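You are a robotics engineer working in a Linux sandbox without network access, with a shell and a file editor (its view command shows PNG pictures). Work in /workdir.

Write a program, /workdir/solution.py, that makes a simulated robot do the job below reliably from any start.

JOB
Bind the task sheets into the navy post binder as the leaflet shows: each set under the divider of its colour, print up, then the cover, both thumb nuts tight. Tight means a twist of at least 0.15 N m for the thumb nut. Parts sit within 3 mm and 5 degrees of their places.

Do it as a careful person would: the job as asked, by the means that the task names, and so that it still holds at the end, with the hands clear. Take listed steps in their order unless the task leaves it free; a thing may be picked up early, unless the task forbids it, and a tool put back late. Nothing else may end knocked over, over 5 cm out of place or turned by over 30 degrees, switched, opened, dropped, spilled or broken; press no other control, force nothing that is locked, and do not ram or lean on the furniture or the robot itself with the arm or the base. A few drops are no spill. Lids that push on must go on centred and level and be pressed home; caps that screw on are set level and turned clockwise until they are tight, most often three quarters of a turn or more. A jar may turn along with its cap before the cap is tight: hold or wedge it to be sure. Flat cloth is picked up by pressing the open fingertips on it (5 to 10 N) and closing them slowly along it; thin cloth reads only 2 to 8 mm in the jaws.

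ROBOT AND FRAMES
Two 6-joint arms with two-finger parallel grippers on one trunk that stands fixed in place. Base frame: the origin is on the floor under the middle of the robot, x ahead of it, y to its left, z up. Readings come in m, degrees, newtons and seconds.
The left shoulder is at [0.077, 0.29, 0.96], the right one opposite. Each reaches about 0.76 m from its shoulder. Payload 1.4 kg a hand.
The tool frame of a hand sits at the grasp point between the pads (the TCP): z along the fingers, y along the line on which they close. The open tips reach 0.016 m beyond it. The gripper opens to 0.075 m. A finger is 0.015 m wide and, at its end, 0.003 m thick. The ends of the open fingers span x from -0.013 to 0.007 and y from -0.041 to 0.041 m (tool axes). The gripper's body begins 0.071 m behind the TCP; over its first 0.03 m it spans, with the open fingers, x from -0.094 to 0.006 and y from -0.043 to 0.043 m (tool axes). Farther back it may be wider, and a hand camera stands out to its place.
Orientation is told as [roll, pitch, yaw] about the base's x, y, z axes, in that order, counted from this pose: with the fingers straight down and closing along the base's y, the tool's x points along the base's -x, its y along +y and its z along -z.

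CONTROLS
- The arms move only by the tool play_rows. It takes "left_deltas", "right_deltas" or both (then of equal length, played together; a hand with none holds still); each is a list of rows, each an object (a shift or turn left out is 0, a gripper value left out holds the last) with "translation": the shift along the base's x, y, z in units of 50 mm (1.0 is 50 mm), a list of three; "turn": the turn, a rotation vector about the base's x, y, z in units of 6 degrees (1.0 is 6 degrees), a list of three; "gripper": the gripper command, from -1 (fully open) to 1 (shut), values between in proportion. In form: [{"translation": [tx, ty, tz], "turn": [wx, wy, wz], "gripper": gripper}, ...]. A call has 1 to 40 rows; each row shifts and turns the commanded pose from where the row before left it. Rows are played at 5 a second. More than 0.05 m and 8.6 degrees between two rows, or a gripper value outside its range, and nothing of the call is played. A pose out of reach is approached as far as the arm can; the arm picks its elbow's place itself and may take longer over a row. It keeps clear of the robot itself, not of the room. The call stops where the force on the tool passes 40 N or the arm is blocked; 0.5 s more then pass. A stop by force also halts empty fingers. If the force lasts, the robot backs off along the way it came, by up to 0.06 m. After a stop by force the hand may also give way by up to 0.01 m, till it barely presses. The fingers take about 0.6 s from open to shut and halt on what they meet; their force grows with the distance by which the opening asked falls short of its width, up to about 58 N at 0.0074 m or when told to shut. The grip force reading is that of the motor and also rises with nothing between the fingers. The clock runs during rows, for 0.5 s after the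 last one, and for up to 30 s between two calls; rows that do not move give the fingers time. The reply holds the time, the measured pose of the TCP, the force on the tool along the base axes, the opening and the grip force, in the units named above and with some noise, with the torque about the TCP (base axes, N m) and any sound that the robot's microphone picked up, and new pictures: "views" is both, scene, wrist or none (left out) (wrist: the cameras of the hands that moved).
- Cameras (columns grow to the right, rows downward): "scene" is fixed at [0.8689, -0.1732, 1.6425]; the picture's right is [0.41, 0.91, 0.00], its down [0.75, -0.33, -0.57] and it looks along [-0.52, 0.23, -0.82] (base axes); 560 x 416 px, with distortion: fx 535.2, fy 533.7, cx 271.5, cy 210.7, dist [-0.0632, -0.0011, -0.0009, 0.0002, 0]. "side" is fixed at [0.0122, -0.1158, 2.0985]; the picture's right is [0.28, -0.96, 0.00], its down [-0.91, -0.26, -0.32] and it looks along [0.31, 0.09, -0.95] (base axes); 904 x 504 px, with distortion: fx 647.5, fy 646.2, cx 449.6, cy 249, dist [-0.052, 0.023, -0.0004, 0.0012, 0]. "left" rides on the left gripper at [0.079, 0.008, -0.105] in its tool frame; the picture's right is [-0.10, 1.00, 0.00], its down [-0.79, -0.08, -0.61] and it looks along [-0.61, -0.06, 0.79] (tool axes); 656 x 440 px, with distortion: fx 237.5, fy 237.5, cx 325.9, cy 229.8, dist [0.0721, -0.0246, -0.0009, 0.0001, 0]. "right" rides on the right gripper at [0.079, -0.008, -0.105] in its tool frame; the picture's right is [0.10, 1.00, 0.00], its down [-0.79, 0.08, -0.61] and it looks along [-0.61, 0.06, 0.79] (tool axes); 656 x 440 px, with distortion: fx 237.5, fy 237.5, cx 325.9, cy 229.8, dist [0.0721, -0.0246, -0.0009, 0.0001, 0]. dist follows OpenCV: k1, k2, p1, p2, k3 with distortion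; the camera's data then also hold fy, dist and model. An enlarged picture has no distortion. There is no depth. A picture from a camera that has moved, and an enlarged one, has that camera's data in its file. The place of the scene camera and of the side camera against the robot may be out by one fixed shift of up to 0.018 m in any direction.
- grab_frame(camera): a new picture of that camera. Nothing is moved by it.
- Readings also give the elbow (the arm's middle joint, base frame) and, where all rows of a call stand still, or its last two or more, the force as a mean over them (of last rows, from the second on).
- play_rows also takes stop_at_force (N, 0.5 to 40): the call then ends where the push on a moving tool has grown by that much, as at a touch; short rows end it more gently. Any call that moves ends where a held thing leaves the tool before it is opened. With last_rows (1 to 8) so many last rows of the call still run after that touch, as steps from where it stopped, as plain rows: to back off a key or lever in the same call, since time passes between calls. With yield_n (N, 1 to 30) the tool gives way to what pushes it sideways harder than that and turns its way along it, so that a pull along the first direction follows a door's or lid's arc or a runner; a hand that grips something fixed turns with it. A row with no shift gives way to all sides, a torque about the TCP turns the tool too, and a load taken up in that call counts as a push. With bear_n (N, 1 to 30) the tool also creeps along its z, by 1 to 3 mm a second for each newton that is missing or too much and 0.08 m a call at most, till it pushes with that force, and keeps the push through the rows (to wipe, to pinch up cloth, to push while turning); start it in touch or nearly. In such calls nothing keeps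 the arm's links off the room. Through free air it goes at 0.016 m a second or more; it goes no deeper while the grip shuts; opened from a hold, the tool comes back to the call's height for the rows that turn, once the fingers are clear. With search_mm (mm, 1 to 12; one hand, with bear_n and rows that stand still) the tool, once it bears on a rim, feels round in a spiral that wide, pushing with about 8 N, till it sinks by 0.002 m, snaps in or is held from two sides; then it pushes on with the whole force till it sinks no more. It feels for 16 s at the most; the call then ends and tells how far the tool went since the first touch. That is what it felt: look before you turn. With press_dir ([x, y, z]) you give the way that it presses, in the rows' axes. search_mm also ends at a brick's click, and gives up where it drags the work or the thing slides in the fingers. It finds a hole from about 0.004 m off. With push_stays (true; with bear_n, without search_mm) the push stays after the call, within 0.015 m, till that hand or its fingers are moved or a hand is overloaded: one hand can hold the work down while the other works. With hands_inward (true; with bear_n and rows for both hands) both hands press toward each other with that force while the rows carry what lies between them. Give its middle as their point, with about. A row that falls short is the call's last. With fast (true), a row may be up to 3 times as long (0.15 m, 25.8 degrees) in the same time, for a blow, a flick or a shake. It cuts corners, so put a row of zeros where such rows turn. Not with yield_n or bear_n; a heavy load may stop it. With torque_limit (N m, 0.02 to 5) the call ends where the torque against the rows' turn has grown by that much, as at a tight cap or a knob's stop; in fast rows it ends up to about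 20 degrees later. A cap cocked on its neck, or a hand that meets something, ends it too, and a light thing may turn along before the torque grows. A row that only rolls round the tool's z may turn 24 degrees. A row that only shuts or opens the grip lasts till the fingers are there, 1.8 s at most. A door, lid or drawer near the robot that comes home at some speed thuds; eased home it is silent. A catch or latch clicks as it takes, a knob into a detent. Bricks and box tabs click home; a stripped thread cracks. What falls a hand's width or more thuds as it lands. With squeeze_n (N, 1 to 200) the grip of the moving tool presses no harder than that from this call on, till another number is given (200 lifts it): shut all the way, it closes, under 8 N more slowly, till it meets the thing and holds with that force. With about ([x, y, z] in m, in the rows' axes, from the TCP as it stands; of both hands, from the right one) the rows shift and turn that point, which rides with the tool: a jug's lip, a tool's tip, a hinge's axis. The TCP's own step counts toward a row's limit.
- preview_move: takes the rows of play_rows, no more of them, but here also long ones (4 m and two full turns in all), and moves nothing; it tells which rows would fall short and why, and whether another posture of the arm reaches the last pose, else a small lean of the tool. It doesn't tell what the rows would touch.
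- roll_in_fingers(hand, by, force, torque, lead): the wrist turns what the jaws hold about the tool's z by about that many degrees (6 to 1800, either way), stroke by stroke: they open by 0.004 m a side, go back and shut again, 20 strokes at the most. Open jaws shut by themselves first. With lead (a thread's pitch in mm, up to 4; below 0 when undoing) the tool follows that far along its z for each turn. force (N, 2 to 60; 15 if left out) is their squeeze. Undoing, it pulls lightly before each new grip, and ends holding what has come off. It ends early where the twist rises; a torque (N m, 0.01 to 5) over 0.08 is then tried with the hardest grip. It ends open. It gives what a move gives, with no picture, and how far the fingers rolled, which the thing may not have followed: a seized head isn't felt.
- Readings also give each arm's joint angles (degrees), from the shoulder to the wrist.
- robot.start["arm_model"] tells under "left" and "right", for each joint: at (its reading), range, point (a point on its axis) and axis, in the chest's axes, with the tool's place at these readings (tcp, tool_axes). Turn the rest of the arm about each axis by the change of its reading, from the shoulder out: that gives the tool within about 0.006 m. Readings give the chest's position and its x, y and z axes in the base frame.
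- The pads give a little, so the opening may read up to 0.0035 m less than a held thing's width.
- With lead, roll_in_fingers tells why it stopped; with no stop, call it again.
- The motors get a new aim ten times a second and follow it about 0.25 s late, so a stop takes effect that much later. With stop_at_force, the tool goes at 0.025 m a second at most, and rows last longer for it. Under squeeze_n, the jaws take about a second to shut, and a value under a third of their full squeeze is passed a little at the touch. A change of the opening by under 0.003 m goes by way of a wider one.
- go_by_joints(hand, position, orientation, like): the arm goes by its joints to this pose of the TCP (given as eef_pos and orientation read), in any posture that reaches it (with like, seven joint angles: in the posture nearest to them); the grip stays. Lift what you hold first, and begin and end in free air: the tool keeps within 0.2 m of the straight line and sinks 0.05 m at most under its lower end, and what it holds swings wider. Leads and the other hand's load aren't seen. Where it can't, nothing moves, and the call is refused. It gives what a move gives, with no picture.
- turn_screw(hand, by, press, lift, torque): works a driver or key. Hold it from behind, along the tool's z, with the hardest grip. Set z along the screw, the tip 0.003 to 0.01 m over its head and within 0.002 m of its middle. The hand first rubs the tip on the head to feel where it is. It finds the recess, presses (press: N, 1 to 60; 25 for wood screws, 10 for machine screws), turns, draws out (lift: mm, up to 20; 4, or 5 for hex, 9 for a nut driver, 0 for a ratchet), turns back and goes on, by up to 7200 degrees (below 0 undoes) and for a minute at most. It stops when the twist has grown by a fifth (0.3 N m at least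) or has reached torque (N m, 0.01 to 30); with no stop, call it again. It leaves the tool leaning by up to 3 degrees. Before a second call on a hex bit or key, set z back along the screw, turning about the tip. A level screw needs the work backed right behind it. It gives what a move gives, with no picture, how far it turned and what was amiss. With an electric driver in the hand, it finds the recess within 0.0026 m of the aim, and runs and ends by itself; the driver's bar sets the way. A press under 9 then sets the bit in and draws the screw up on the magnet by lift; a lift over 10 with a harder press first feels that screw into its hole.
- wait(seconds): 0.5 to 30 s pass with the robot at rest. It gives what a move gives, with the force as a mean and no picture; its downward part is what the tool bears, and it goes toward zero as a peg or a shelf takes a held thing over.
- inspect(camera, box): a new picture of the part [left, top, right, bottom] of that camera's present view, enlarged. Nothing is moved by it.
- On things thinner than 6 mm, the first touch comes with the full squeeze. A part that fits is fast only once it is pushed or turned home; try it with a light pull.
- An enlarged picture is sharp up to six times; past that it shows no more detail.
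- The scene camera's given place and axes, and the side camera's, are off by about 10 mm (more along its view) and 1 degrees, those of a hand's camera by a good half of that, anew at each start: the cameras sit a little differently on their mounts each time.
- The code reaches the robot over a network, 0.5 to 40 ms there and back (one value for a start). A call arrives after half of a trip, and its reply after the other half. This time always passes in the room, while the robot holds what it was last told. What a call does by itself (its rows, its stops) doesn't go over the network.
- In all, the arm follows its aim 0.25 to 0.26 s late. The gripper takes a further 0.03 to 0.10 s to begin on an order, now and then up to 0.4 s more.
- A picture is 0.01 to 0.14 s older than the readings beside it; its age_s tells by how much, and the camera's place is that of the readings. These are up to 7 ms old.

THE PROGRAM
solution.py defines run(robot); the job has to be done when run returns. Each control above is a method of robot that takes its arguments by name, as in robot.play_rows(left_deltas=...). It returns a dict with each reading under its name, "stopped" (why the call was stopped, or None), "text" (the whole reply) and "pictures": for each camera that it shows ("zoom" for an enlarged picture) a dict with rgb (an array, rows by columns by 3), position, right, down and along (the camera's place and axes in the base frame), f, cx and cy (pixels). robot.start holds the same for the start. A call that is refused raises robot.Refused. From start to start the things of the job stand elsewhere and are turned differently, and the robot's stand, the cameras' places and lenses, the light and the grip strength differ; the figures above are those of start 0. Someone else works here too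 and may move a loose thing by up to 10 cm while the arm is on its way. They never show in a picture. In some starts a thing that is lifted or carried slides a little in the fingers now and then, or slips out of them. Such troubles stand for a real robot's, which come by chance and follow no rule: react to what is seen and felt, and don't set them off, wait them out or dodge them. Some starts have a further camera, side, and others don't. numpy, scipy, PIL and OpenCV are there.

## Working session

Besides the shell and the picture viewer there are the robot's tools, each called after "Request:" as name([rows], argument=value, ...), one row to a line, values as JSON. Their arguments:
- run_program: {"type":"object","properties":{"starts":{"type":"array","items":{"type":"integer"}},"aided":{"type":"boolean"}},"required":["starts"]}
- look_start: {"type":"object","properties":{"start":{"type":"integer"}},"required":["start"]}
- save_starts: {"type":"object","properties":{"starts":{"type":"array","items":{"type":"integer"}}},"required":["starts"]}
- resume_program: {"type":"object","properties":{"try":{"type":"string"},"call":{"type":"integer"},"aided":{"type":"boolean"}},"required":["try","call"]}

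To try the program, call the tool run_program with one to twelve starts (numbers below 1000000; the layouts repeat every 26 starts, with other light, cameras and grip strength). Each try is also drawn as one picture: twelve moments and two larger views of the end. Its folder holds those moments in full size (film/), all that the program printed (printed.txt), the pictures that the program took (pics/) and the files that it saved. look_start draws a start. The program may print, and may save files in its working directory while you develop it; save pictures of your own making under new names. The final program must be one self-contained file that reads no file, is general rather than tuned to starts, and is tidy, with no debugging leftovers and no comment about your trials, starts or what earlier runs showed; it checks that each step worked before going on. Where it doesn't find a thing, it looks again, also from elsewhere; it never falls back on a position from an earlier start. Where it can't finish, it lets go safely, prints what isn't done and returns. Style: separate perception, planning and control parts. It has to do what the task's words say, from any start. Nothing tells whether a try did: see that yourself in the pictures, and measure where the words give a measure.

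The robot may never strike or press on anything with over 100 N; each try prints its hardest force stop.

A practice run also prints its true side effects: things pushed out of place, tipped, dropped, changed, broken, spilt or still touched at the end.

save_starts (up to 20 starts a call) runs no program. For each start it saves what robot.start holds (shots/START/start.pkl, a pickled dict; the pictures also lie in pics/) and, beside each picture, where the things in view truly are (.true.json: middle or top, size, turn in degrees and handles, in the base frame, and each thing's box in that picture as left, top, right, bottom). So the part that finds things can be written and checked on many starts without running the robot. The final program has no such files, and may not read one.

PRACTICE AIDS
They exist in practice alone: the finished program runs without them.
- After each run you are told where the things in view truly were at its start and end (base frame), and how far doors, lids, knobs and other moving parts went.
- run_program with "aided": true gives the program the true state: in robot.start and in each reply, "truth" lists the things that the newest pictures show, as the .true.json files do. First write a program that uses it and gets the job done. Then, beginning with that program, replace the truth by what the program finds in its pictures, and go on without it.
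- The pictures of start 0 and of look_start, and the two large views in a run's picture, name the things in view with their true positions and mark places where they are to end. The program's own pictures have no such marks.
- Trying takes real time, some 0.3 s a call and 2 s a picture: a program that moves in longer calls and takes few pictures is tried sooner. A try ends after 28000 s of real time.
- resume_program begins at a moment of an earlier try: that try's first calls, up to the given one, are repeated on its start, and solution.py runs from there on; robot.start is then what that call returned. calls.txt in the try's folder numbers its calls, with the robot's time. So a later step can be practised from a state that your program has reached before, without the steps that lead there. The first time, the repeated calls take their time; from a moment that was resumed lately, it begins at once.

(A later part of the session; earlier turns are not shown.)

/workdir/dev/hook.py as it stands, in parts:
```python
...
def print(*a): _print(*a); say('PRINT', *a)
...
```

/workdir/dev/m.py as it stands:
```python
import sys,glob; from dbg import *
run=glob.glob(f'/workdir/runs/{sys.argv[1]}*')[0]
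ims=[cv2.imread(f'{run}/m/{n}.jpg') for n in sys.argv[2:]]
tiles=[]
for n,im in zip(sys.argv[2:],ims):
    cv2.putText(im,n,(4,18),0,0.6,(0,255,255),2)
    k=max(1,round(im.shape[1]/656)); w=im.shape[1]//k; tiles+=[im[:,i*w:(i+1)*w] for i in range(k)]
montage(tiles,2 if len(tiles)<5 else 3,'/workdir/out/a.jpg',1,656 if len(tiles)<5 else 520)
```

View /workdir/out/a.jpg

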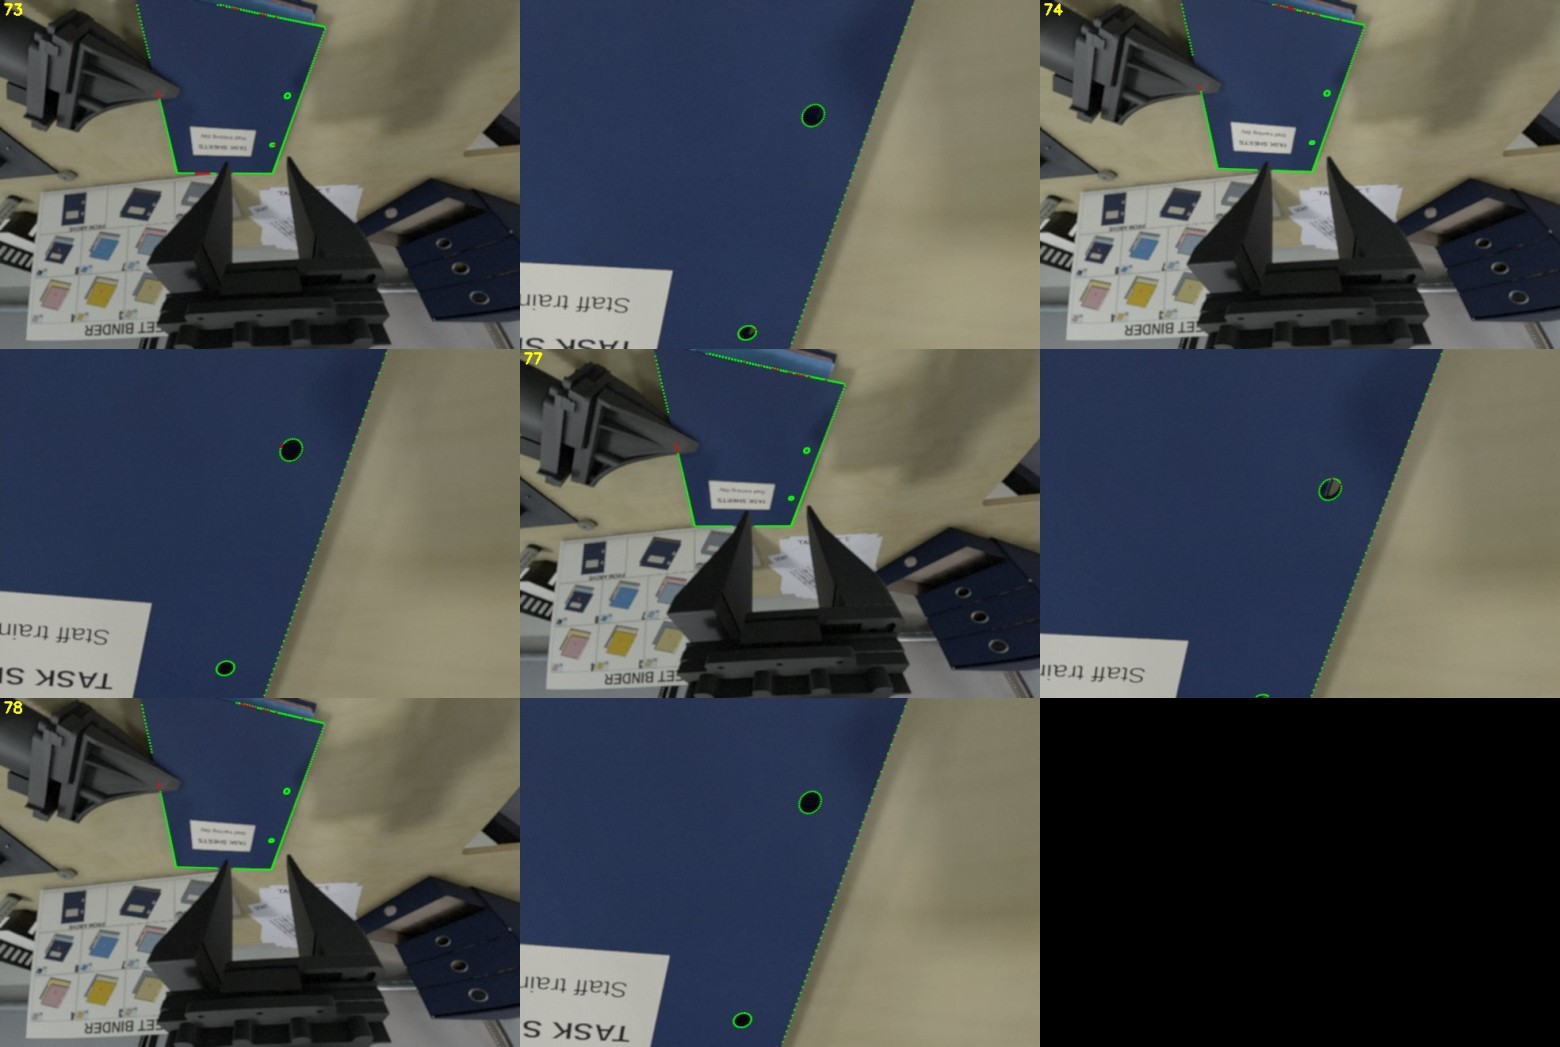

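```bash
cd /workdir/runs; for r in 027_* 032_*; do echo -n "$r "; grep "  m[0-9]* left navy binder cover" $r/log.txt | head -3 | sed 's/.*True//; s/.*False/F/' | tr -s ' ' | tr '\n' '|'; echo; done; cat ../dev/src/45_eyes.py
```

```text
027_start124  0.95 0.94 448 d [-3.7 -2.7 -3.9 0.1 0.4 3.3]| 0.96 0.95 450 d [-0.6 0.2 -1.2 0.1 -0. 0. ]| 0.97 0.97 397 d [ 0.2 -0.1 -0.4 -0.3 0.2 0. ]|
027_start125 
027_start126  0.89 0.88 461 d [ 0.4 -0.4 -1.6 -0.4 0.6 -0. ]| 0.97 0.97 437 d [ 0.3 0.6 0.1 -0.1 -0. 0.1]| 0.94 0.93 391 d [-0.4 -0.4 -1.1 0. -0.2 -0. ]|
027_start127  0.91 0.90 379 d [-0.1 -7.4 -2.2 0.2 0.5 4.6]| 0.97 0.97 380 d [-1.3 -0.1 -0.8 -0.2 -0. 0.3]| 0.95 0.95 323 d [-0.3 -1.3 -0.6 0.1 -0.1 0.1]|
027_start128  0.96 0.95 473 d [ 2.7 1. -2.1 0.1 0.3 0.4]| 0.96 0.95 453 d [-0.4 0.1 -0.4 0.1 0. 0.1]| 0.96 0.96 401 d [-0.6 -1.7 0.2 -0.1 -0.2 0.1]|
027_start129  0.92 0.91 406 d [ 0.6 -1.1 -0.8 -0.4 0. 0.1]| 0.98 0.97 412 d [-0.3 0.5 -0.2 0.1 0. 0.1]| 0.93 0.93 356 d [-0.3 -0.5 -0.2 0.1 -0.2 -0. ]|
027_start130  0.96 0.92 457 d [ 0.1 -6.5 1. -1.7 -0.3 -0.2]| 0.91 0.91 429 d [ 1.8 1.8 2.1 0.2 1.3 -0. ]| 0.93 0.93 443 d [-1.1 0.3 0.8 -0.3 -0.5 0. ]|
027_start131  0.93 0.92 528 d [ 3.5 1.2 -2.1 -0.4 0. -0.1]| 0.95 0.95 522 d [-0.3 -0.4 -1.8 0.1 -0.5 0.2]| 0.95 0.95 455 d [-0. -0.3 -0.6 -0.5 0.2 0. ]|
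027_start132  0.98 0.94 411 d [-1. 1.9 -2.1 0.1 -0. 0.2]| 0.96 0.96 425 d [ 1.1 3.2 -1.3 0. 0.2 -0.3]| 0.97 0.97 359 d [-0.8 -0.8 -0.6 0.1 -0.4 0.1]|
027_start133  0.98 0.97 457 d [ 0.5 -1.6 -2.5 -0.5 0.4 0.4]| 0.97 0.96 452 d [ 1.4 3.3 -1.6 -0.2 -0.2 -0.1]| 0.96 0.96 403 d [-0.9 -0.9 -1.9 0.2 -0.6 0. ]|
027_start134  0.87 0.85 471 d [ 3. 2.6 -1.9 -0. 0.5 0.1]| 0.94 0.93 492 d [-0.2 1.3 -0.4 0.1 0.1 -0.1]| 0.96 0.96 410 d [ 0.1 -0.3 -0.2 -0.4 0.3 0.1]|
027_start135 
032_start136  0.95 0.94 409 d [ 3.1 -3.9 -0. 0.3 0.5 0.5]| 0.97 0.94 432 d [ 0.9 2.3 0.3 -0.1 0.3 0. ]| 0.96 0.96 357 d [-0.6 -0.9 -1.7 0. -0.4 -0.1]|
032_start137  0.97 0.96 420 d [-3.9 -5. -2. -0.5 -0.1 1. ]| 0.98 0.98 423 d [ 1.9 2.1 -0.4 -0.1 0.1 -0. ]| 0.94 0.94 369 d [-0.6 -0.6 -1.3 -0.3 -0.3 0. ]|
032_start138  0.90 0.86 499 d [-3. 11.1 11.1 1.2 1.5 -0.2]| 0.95 0.95 473 d [-1.3 1.9 5.3 0.1 0.4 -0.1]| 0.96 0.96 466 d [-0.9 -0.1 12.3 0.7 2.5 0.1]|
032_start139  0.95 0.91 401 d [-3.2 3.1 -3.9 0.8 -0.1 0.5]| 0.88 0.85 409 d [ 0.3 3. -1.7 -0. -0.6 -0.1]| 0.98 0.97 341 d [ 0.4 0.9 0.4 -0.2 1. -0.1]|
032_start140  0.96 0.95 462 d [-0.8 3.1 -1.1 0.1 0.8 -0.1]| 0.94 0.92 469 d [-0.6 0.2 -0.6 0. -0.7 0. ]| 0.98 0.98 382 d [-0.4 -0.2 -0.6 -0.3 0.3 0.1]|
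032_start141  0.96 0.94 433 d [ 4. 3.7 0.5 -0.1 -0. -0.5]| 0.99 0.99 425 d [ 2.9 3.9 0.2 0.1 0. -0.3]| 0.97 0.97 354 d [ 0.3 0.6 -1.6 0.1 -0.2 0.1]|
032_start142  0.98 0.96 452 d [ 0.2 1.4 -1.3 -0.1 0.6 -0.4]| 0.96 0.94 474 d [-0.3 -0.2 0.3 0. 0.1 0. ]| 0.96 0.96 390 d [ 0.1 -0.8 -0.2 -0.3 0.1 0.1]|
032_start143 
032_start144  0.98 0.98 426 d [-3.5 -4.6 -0.9 0.3 -0.3 4.3]| 0.97 0.97 405 d [-1.3 -0.4 0.3 0.2 0.2 0.1]| 0.94 0.94 366 d [-0.4 -0.9 0.1 0.2 0.5 0.1]|
032_start145  0.98 0.98 423 d [ 2.7 -0.3 -5.3 0.3 0.4 0.2]| 0.97 0.95 446 d [ 0.7 -0.3 -1.3 0. 0.2 -0. ]| 0.97 0.97 360 d [-0.1 -0.3 -1.7 -0.1 -0.4 0.1]|
032_start146  0.97 0.96 417 d [ 4.1 0.4 -2.9 0.3 0.5 0.4]| 0.97 0.97 451 d [-0.2 -0.3 -0.7 0. -0.1 -0. ]| 0.95 0.95 389 d [-0.3 -1. -1. -0.1 0.2 0.2]|
032_start147  0.96 0.94 379 d [ -7.5 -21.8 -3.4 -0. 0.3 8.7]| 0.97 0.95 404 d [-0.9 -1.2 -0.2 0.1 0.3 0.4]| 0.97 0.97 353 d [-0.4 -1.5 -1.7 0.2 -0.4 0.1]|
class Eyes:
    """Takes pictures and brings what they show into the belief."""

    def __init__(self, robot, scene):
        self.robot, self.scene, self.belief = robot, scene, scene.belief
        self.fixed = [camera for camera in robot.start["pictures"] if camera not in HANDS]
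        self.wood = {camera: desk_tint(Picture(data), self.place_of(camera))
                     for camera, data in robot.start["pictures"].items()}

    def place_of(self, camera):
        return self.scene.pose(f"{camera} camera")

    def look(self, camera, *details):
        """A picture, followed by an enlargement for each set of points in the base frame that is in view."""
        reply = self.robot.grab_frame(camera=camera)
        if "left_eef_pos" in reply:
            self.belief.take_readings(reply)
        wide = Picture(reply["pictures"][camera], self.wood[camera])
        return [wide] + [zoom for points in details for zoom in self.enlarge(camera, wide, points)]

    def enlarge(self, camera, wide, points):
        """A list with an enlargement round some points, empty if they are out of view."""
        seen = move(inverse(self.place_of(camera)), points)
        pixels = wide.project(seen)
        middle, half = (pixels.max(0) + pixels.min(0)) / 2, (pixels.max(0) - pixels.min(0)) / 2
        if seen[:, 2].min() < 0.02 or not wide.contains(middle, 0):
            return []
        half = wide.size / 2 * np.clip((2 * half / wide.size).max(), 1 / 6, 0.8)
        middle = np.clip(middle, half, wide.size - half)
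        box = np.rint(np.r_[middle - half, middle + half]).astype(int).tolist()
        return [Picture(self.robot.inspect(camera=camera, box=box)["pictures"]["zoom"], self.wood[camera])]

    def round_posts(self, back=0.0):
        """The region to enlarge for the posts' tips and the holes of a sheet that is held so far back."""
        return move(self.scene.pose("binder"), grid([-0.022, 0.02 + back], [-0.052, 0.052], [0.02, 0.045 + back / 2]))

    def round_nut(self, name):
        return self.scene.pose(name)[:3, 3] + grid(*[[-0.022, 0.022]] * 3)

    def screen(self, camera, without=(), margin=0.0):
        scene, back = self.scene, inverse(self.place_of(camera))
        solids = scene.solids(without=("desk", "room", *without)) + [(np.eye(4), BEAM)]
        solids += [(scene.pose(name), box) for name in scene.held.values()
                   if name and name not in without for box in scene.boxes(name)]
        centres, radii = map(np.concatenate, zip(*(scene.balls(h, camera=h != camera, load=False) for h in HANDS)))
        return Screen([(back @ pose, (low - margin, high + margin)) for pose, (low, high) in solids],
                      move(back, centres), radii + 2 * MM)

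    # ----- things where they are expected -----

    def fit(self, camera, name, shape, pictures, without=()):
        guess, doubt = self.scene.pose(name, f"{camera} camera"), 2 * self.belief.doubt(name, f"{camera} camera")
        screen = Screen([]) if name == camera else self.screen(camera, (name, *without))
        fit = fit_shape(pictures[:1], shape, guess, doubt, screen)
        if len(pictures) > 1:
            if fit.share > 0.6 and fit.count > 80:
                guess, doubt = fit.pose, np.linalg.inv(np.linalg.inv(doubt) + fit.information / 16)
            fit = fit_shape(pictures, shape, guess, doubt, screen)
        return fit

    def measure(self, camera, name, shape, pictures, without=(), share=0.6, count=40):
        """Fit a thing where it is expected, and tell if it is there."""
        fit = self.fit(camera, name, shape, pictures, without)
        seen = fit.share >= share and fit.count >= count
        if seen:
            self.belief.observe(name, f"{camera} camera", fit.pose, fit.information)
        return seen

    def fingers(self, hand):
        """Learn from the open fingers how the camera sits on its hand."""
        tips = move(self.scene.pose(hand), grid([-0.025, 0.015], [-0.055, 0.055], [-0.015, 0.025]))
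        return self.measure(hand, hand, finger_shape(self.belief.opening[hand]), self.look(hand, tips), share=0.75)

    def sorter(self, hand, pictures):
        sheets = self.scene.filed
        return self.measure(hand, "sorter", sorter_shape(sheets), pictures, [s.name for s in sheets], 0.55, 100)

    def sheet(self, hand, sheet, pictures, share=0.75):
        return self.measure(hand, sheet.name, sheet_shape(sheet), pictures, share=share, count=80)

    def carried_sheet(self, hand, sheet, pictures, slide):
        """Measure the sheet in the other hand, which may have slid by about so much, or by far more."""
        scene, holder = self.scene, OTHER[hand]
        self.belief.loosen(sheet.name, spread((slide, slide, 0.7 * MM), (0.5 * DEG, 0.5 * DEG, slide / 0.08)))
        if self.sheet(hand, sheet, pictures):
            return True
        pose = scene.pose(sheet.name)
        pad = shift(*move(scene.pose(holder, sheet.name), [0, 0, TIP_Z / 2]))
        slides = grid(*[np.arange(-0.048, 0.05, 0.012)] * 2, np.arange(-40, 41, 8) * DEG)
        middles = [pose @ pad @ shift(x, y, 0) @ turn(0, 0, yaw) @ inverse(pad) @ sheet.middle for x, y, yaw in slides]
        _, middle = search_paint(pictures[0], self.place_of(hand), self.screen(hand, [sheet.name]), sheet_paint(sheet),
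                                 middles, spread((5 * MM, 5 * MM, 2 * MM), (0.5 * DEG, 0.5 * DEG, 3 * DEG)))[0]
        self.belief.place(sheet.name, inverse(scene.pose(holder)) @ middle @ inverse(sheet.middle),
                          spread(5 * MM, 2.5 * DEG), holder)
        if self.sheet(hand, sheet, pictures):
            return True
        self.belief.place(sheet.name, inverse(scene.pose(holder)) @ pose, spread(5 * MM, 2.5 * DEG), holder)
        return False

    def fallen(self, hand, sheet, *details):
        self.belief.loosen(sheet.name, spread(2 * MM, 1 * DEG))
        shape = sheet_shape(sheet, creases=1, holes=2)
        return self.measure(hand, sheet.name, shape, self.look(hand, *details), share=0.6, count=80)

    def top_sheet(self, hand, pictures):
        """How far up the posts the last sheet hangs, or None if it is not seen on them."""
        index = self.scene.bound - 1
        name, ways = SHEETS[index].name, []

        def suppose(hang):
            self.belief.place(name, bound_pose(index, hang), ON_POSTS, "binder")
            self.belief.slacken(name, hinge_step(index, 2 * MM))

        for hang in (0.0, THREAD_FOOT - POST_COLLAR - stack_top(index)):
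            suppose(hang)
            fit = self.fit(hand, name, bound_shape(index, hang), pictures, ["binder"])
            ways.append((fit.strength - 0.02 * (hang > 0), hang, fit))
        _, hang, fit = max(ways, key=lambda way: way[0])
        if fit.share < 0.6 or fit.count < 70:
            return None
        suppose(hang)
        self.belief.observe(name, f"{hand} camera", fit.pose, fit.information)
        return (self.scene.pose(name, "binder") - bound_pose(index))[2, 3]

    def binder(self, hand, pictures, posts=True):
        """Measure the binder; once the cover hides its plate, by way of the cover, which may hang a little."""
        count = self.scene.bound
        if count < len(SHEETS):
            return self.measure(hand, "binder", binder_shape(count, posts=posts), pictures, count=80)
        name = SHEETS[-1].name
        self.belief.loosen(name, spread((0.2 * MM, 0.2 * MM, 0), (0, 0, 0.1 * DEG)))
        self.belief.slacken(name, hinge_step(count - 1, 0.5 * MM))
        return self.measure(hand, name, bound_shape(count - 1), pictures, ["binder"], count=70)

    def posts(self, hand, pictures):
        return self.measure(hand, "binder", binder_shape(self.scene.bound, plate=False), pictures, count=25)

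    def nut(self, hand, name, pictures=None):
        pictures = pictures or self.look(hand, self.round_nut(name))
        return self.measure(hand, name, nut_shape, pictures, share=0.68, count=50)

    # ----- things anywhere on the desk -----

    def spot(self, camera, name, picture):
        """The sorter, the binder or a fallen sheet by its colours: scores and poses of its middle, the best first."""
        scene, sigmas, rounds = self.scene, spread((0.015, 0.012, 0), (0, 0, 8 * DEG)), 6
        if name == "sorter":
            paint, without = sorter_paint(scene.filed), [sheet.name for sheet in scene.filed]
            poses = desk_poses(np.arange(0.28, 0.62, 0.03), np.arange(-0.4, 0.3, 0.02), np.arange(-24, 25, 12))
        elif name == "binder":
            paint, without = binder_paint(scene.bound), list(scene.screwed.values())
            poses = desk_poses(np.arange(0.24, 0.64, 0.04), np.arange(-0.3, 0.7, 0.04), np.arange(0, 360, 20))
        else:
            paint, without = sheet_paint(SHEET_NAMED[name]), ["binder", "sorter"]
            poses = desk_poses(np.arange(scene.front + 0.03, scene.back - 0.04, 0.03), np.arange(-0.5, 0.7, 0.03),
                               np.arange(0, 180, 20)) + [scene.pose("sorter") @ pose for pose in poses_at_sorter()]
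            sigmas, rounds = spread(0.014, (9 * DEG, 9 * DEG, 8 * DEG)), 24
        return search_paint(picture, self.place_of(camera), self.screen(camera, (name, *without)), paint,
                            poses, sigmas, rounds)

    def hint(self, name):
        """Where the fixed cameras see the middle of the sorter, the binder or a fallen sheet, or None."""
        score, pose = max((self.spot(camera, name, self.look(camera)[0])[0] for camera in self.fixed),
                          key=lambda pair: pair[0])
        return pose[:3, 3] if score > (0.12 if name in SHEET_NAMED else 0.25) else None

    def settle_on(self, hand, name, pose):
        """Start a thing afresh at a pose that a hand's camera has just seen roughly."""
        seen = inverse(self.place_of(hand)) @ pose
        self.belief.place(name, pose, lying(0.05, 15 * DEG))
        self.belief.observe(name, f"{hand} camera", seen, np.diag(spread(0.012, 5 * DEG) ** -2.0))

    def find_sorter(self, hand):
        pictures = self.look(hand)
        score, pose = self.spot(hand, "sorter", pictures[0])[0]
        if score < 0.3:
            return False
        self.settle_on(hand, "sorter", pose)
        for sheet in self.scene.filed:
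            if not self.scene.knows(sheet.name):
                self.belief.place(sheet.name, sheet.in_sorter, IN_SLOT, "sorter")
        return self.sorter(hand, pictures)

    def find_binder(self, hand):
        """Find the plate, then see at which of its two long edges the posts stand."""
        pictures, scene = self.look(hand), self.scene
        score, pose = self.spot(hand, "binder", pictures[0])[0]
        if score < 0.3:
            return False
        ways = []
        for side in (0, np.pi):
            self.settle_on(hand, "binder", pose @ turn(0, 0, side) @ inverse(PLATE_MIDDLE))
            if self.binder(hand, pictures, posts=False):
                zooms = self.enlarge(hand, pictures[0], self.round_posts())
                fits = [self.fit(hand, "binder", binder_shape(scene.bound, plate=False), zooms or pictures)]
                fits += [self.fit(hand, name, nut_shape, zooms or pictures) for name in scene.screwed.values()]
                ways.append((max(fit.strength * (fit.count > 20) for fit in fits), scene.pose("binder"), zooms))
        ways.sort(key=lambda way: -way[0])
        if not ways or ways[0][0] < max([0.5] + [way[0] + 0.2 for way in ways[1:]]):
            return False
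        self.settle_on(hand, "binder", ways[0][1])
        return self.binder(hand, pictures + ways[0][2])

    def find_fallen(self, hand, sheet, last):
        """Find the outline of a sheet that has fallen from a given pose, then see which way round it lies."""
        pictures, camera = self.look(hand), self.place_of(hand)
        screen = self.screen(hand, [sheet.name, "binder", "sorter"])
        fits = [(score, fit_shape(pictures, outline_shape(sheet), inverse(camera) @ middle,
                                  np.diag(spread(8 * MM, 4 * DEG) ** 2), screen))
                for score, middle in self.spot(hand, sheet.name, pictures[0])[:5] if score > 0.1]
        fits = [(fit.strength + score / 2, fit) for score, fit in fits if fit.share > 0.7 and fit.count > 130]
        if not fits:
            return False
        middle, ways = max(fits, key=lambda pair: pair[0])[1].pose, []
        for side in (0, np.pi):
            pose = middle @ turn(0, 0, side) @ inverse(sheet.middle)
            zooms = self.enlarge(hand, pictures[0], move(camera @ pose, grid([-0.02, 0.02], [-0.06, 0.06], [0])))
            holes = fit_shape(zooms or pictures, hole_shape(sheet), pose, np.diag(spread(1.5 * MM, 0.5 * DEG) ** 2), screen)
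            for way in (pose, pose @ turn(np.pi, 0, 0)):
                fit = fit_shape(pictures + zooms * int(holes.strength > 0.5), sheet_shape(sheet, creases=1, holes=2), way,
                                np.diag(spread(2 * MM, 1 * DEG) ** 2), screen)
                merit = ((holes.strength if holes.count > 20 else 0.75) + 2 * bool(sheet.tab) * fit.strength
                         + 0.4 * print_sign(pictures[0], sheet, way, screen)
                         + 0.05 * np.trace(inverse(last)[:3, :3] @ (camera @ way)[:3, :3]))
                ways.append((merit, fit))
        fit = max(ways, key=lambda pair: pair[0])[1]
        self.belief.place(sheet.name, camera @ fit.pose, spread(0.03, 10 * DEG))
        self.belief.observe(sheet.name, f"{hand} camera", fit.pose, fit.information)
        self.scene.fallen = [sheet]
        return True

    def nut_spots(self, camera, picture):
        """Where a picture shows what may be a nut that is not known yet."""
        scene = self.scene
        spots = spot_nuts(picture, self.place_of(camera), self.screen(camera, ["binder"], -2 * MM),
                          ((scene.front - 0.03, -0.55), (scene.back + 0.015, 0.7)))
        known = [scene.pose(name)[:3, 3] for name in scene.nuts]
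        apart = 0.02 if camera in HANDS else 0.045
        return [(score, point) for score, point in spots
                if score > 0.52 and all(np.linalg.norm((point - other)[:2]) > apart for other in known)]

    def find_nuts(self, hand, wide, tries=3, near=None):
        """Take up to so many close looks at what may be nuts. Notes those that are, and yields their names."""
        spots = self.nut_spots(hand, wide)
        if near is not None:
            spots.sort(key=lambda spot: 4 * min(0.06, np.linalg.norm((spot[1] - near)[:2])) - spot[0])
        for _, point in spots[:tries]:
            camera = self.place_of(hand)
            eye, bore = camera[:3, 3], point + [0, 0, NUT_HEIGHT / 2]
            pictures = self.enlarge(hand, wide, point + grid(*[[-0.022, 0.022]] * 3)) or [wide]
            screen, fits = self.screen(hand, ["binder", "sorter"]), []
            for posture, height, handicap in nut_postures():
                axis = posture[:3, 2] * np.sign(posture[2, 2]) * NUT_HEIGHT / 2
                level = self.scene.support(point) + height + axis[2]
                pose = shift(*eye + (bore - eye) * (level - eye[2]) / (bore[2] - eye[2]) - axis) @ posture
                fit = fit_shape(pictures, nut_shape, inverse(camera) @ pose,
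                                np.diag(spread(3 * MM, (6 * DEG, 6 * DEG, 0)) ** 2), screen)
                fits.append((fit.share - handicap if fit.count > 60 else 0, fit))
            share, fit = max(fits, key=lambda pair: pair[0])
            if share > 0.7:
                names = (f"thumb nut {i}" for i in itertools.count(1))
                name = next(name for name in names if name not in self.scene.nuts)
                self.belief.place(name, camera @ fit.pose, spread(0.015, (10 * DEG, 10 * DEG, 0)))
                self.belief.observe(name, f"{hand} camera", fit.pose, fit.information)
                self.scene.nuts.append(name)
                yield name

    def desk(self, hand, picture):
        middle = self.scene.pose("sorter")[0, 3]
        return desk_span(picture, self.place_of(hand), self.screen(hand, margin=0.012), middle)
```

```bash
cd /workdir/runs/032_start138; ls film; python3 -c "
import cv2,glob,numpy as np
fs=sorted(glob.glob('film/*'));print(fs)
ims=[cv2.imread(f) for f in fs[8:12]]
print([i.shape for i in ims])
cv2.imwrite('/workdir/out/a.jpg',np.vstack([np.hstack(ims[:2]),np.hstack(ims[2:])]))
"
```

```text
00_0s.png
01_25s.png
02_53s.png
03_83s.png
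04_117s.png
05_152s.png
06_182s.png
07_238s.png
08_302s.png
09_374s.png
10_461s.png
11_558s.png
['film/00_0s.png', 'film/01_25s.png', 'film/02_53s.png', 'film/03_83s.png', 'film/04_117s.png', 'film/05_152s.png', 'film/06_182s.png', 'film/07_238s.png', 'film/08_302s.png', 'film/09_374s.png', 'film/10_461s.png', 'film/11_558s.png']
[(400, 640, 3), (400, 640, 3), (400, 640, 3), (400, 640, 3)]
```

View /workdir/out/a.jpg

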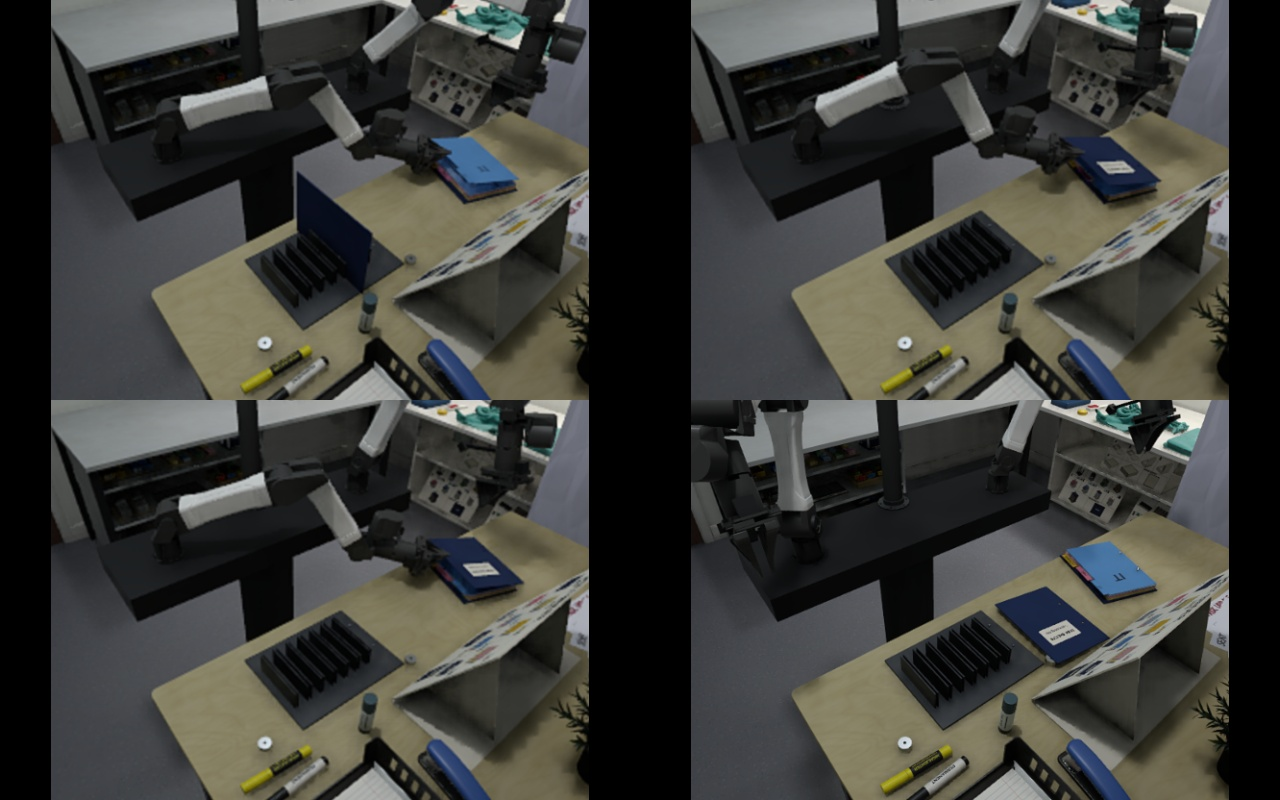

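```bash
cd /workdir/dev; export OMP_NUM_THREADS=1 OPENBLAS_NUM_THREADS=1; grep -v "holes" ../runs/032_start138/log.txt | awk '$1>=200 && $1<=266' | cut -c1-150; grep "left binder" ../runs/032_start138/log.txt | tail -12;  python3 m.py 032_start138 68 71 72 76
```

```text
 200  276.8    m54 right sorter: True 0.86 0.86 523 d [ 1.5 -1.8 -0.7 -0.4 -0.1 -0.1]
 200  276.8    m55 right blue divider: True 0.85 0.85 239 d [ 0.1 -0.1 -1.4  0.1 -0.7 -0. ]
 202  280.2    > shut 0.0 0.004
 203  281.1     = True right 1.3 F 2
 204  286.6   > present_sheet blue divider
 204  286.6    > watch_posts
 207  295.4    m56 left blue divider: True 0.98 0.94 475 d [-1.4  8.7 -0.1  0.4  0.6  0.1]
 207  295.4    m57 left binder: True 0.81 0.74 335 d [ 0.   0.1 -0.1  0.1 -0.  -0. ]
 207  295.4   > thread blue divider
 210  298.5    m58 left blue divider: True 0.96 0.93 455 d [-0.2  0.9  0.  -0.1 -0.  -0. ]
 219  304.6    m59 left blue divider: True 0.96 0.92 411 d [-0.3 -0.9  0.8 -0.4  0.1  0.1]
 219  304.6   > release_sheet blue divider
 222  312.0   > flatten blue divider
 222  312.0    > watch_posts
 224  312.0    m60 left binder: True 0.65 0.62 357 d [ 0.8 -1.2 -0.2 -0.   0.   0.6]
 224  312.0    > top_sheet left .
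 224  312.0     = 0.002 
 224  312.0    > nudge_stack [0.004, -0.123, 0.022] [0.004, -0.105, 0.02]
 225  319.9     > shut
 226  320.8      = True left 0.0 F 1
 233  333.3    > watch_posts
 233  333.3     > look_at left [0.468, 0.42, 0.78]
 234  337.1      = True 
 236  337.1     m61 left binder: True 0.78 0.73 353 d [ 0.1 -0.1 -4.4 -1.9 -0.2 -0.8]
 238  337.1    m62 left binder: True 0.81 0.76 352 d [-0.  -0.   0.1 -0.1  0.1 -0. ]
 238  337.1    > top_sheet left .
 238  337.1     = 0.006 
 238  337.1    > nudge_stack [0.004, 0.123, 0.022] [0.004, 0.105, 0.02]
 238  337.1     > shut
 239  339.4      = True left 0.0 F 7
 244  351.0    > watch_posts
 244  351.0     > look_at left [0.479, 0.42, 0.78]
 245  353.2      = True 
 247  353.2     m63 left binder: True 0.67 0.64 347 d [-4.2 -1.3 -9.2 -0.9 -0.5  0.2]
 249  353.2    m64 left binder: True 0.65 0.63 345 d [ 0.1  0.3 -0.2  0.1 -0.  -0.1]
 249  353.2    > top_sheet left .
 249  353.2    > find left binder
 249  353.2     > find_binder left
 250  353.2      spot left binder 0.73 [ 470.1  376.2  750.    -0.    -0.  -106.1]
 250  353.2      m65 left binder: True 0.83 0.80 134 d [-3.3 -8.4 -0.  -0.  -0.  -0.6]
 251  353.2      m66 left binder: True 0.62 0.56 136 d [ 7.7  9.9  0.1 -0.  -0.  -0.7]
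 252  353.2      m67 left binder: True 0.61 0.59 345 d [-0.2 -0.1 -0.2  0.1  0.   0.6]
 252  353.2      = True 
 252  353.2    > watch_posts
 254  353.2    m68 left binder: True 0.63 0.61 345 d [ 0.   0.1 -0.1  0.   0.  -0. ]
 254  353.2    > top_sheet left .
 254  353.2     = 0.002 
 254  353.2  snap bind_sheet
 254  353.2  > bind_sheet navy binder cover
 254  353.2   > watch_posts
 254  353.2   > take_sheet navy binder cover
 257  360.4    m69 right sorter: True 0.98 0.98 256 d [-0.1 -0.9 -1.7  0.1  0.2 -0.2]
 257  360.4    m70 right navy binder cover: True 1.00 0.99 178 d [-0.1  0.3  0.4 -0.1  0.2  0. ]
 260  364.5    > shut 0.001 0.005
 261  365.4     = True right 2.3 F 4
 262  367.6   > present_sheet navy binder cover
 262  367.6    > watch_posts
 265  374.2    m71 left navy binder cover: True 0.90 0.86 499 d [-3.  11.1 11.1  1.2  1.5 -0.2]
 265  374.2    m72 left binder: True 0.63 0.62 327 d [ 0.6 -0.3 -0.7 -0.2 -0.1  0.1]
 265  374.2   > thread navy binder cover
 249  353.2    > find left binder
 250  353.2      spot left binder 0.73 [ 470.1  376.2  750.    -0.    -0.  -106.1]
 250  353.2      m65 left binder: True 0.83 0.80 134 d [-3.3 -8.4 -0.  -0.  -0.  -0.6]
 251  353.2      m66 left binder: True 0.62 0.56 136 d [ 7.7  9.9  0.1 -0.  -0.  -0.7]
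 252  353.2      m67 left binder: True 0.61 0.59 345 d [-0.2 -0.1 -0.2  0.1  0.   0.6]
 254  353.2    m68 left binder: True 0.63 0.61 345 d [ 0.   0.1 -0.1  0.   0.  -0. ]
 265  374.2    m72 left binder: True 0.63 0.62 327 d [ 0.6 -0.3 -0.7 -0.2 -0.1  0.1]
 301  401.6    m76 left binder: True 0.69 0.68 326 d [ 0.8 -0.6 -0.9 -0.4 -0.1 -0.5]
 337  429.5    m80 left binder: True 0.69 0.67 327 d [ 0.3 -0.1 -0.6 -0.1 -0.2 -0.2]
 373  456.9    m84 left binder: True 0.72 0.70 328 d [ 0.6  0.2  0.1 -0.2  0.   0.6]
 409  484.6    m88 left binder: True 0.71 0.69 328 d [-0.   0.2 -0.2 -0.  -0.  -0.3]
 445  512.7    m92 left binder: True 0.70 0.68 328 d [ 0.3 -0.5 -0.7 -0.1 -0.1 -0.1]
```

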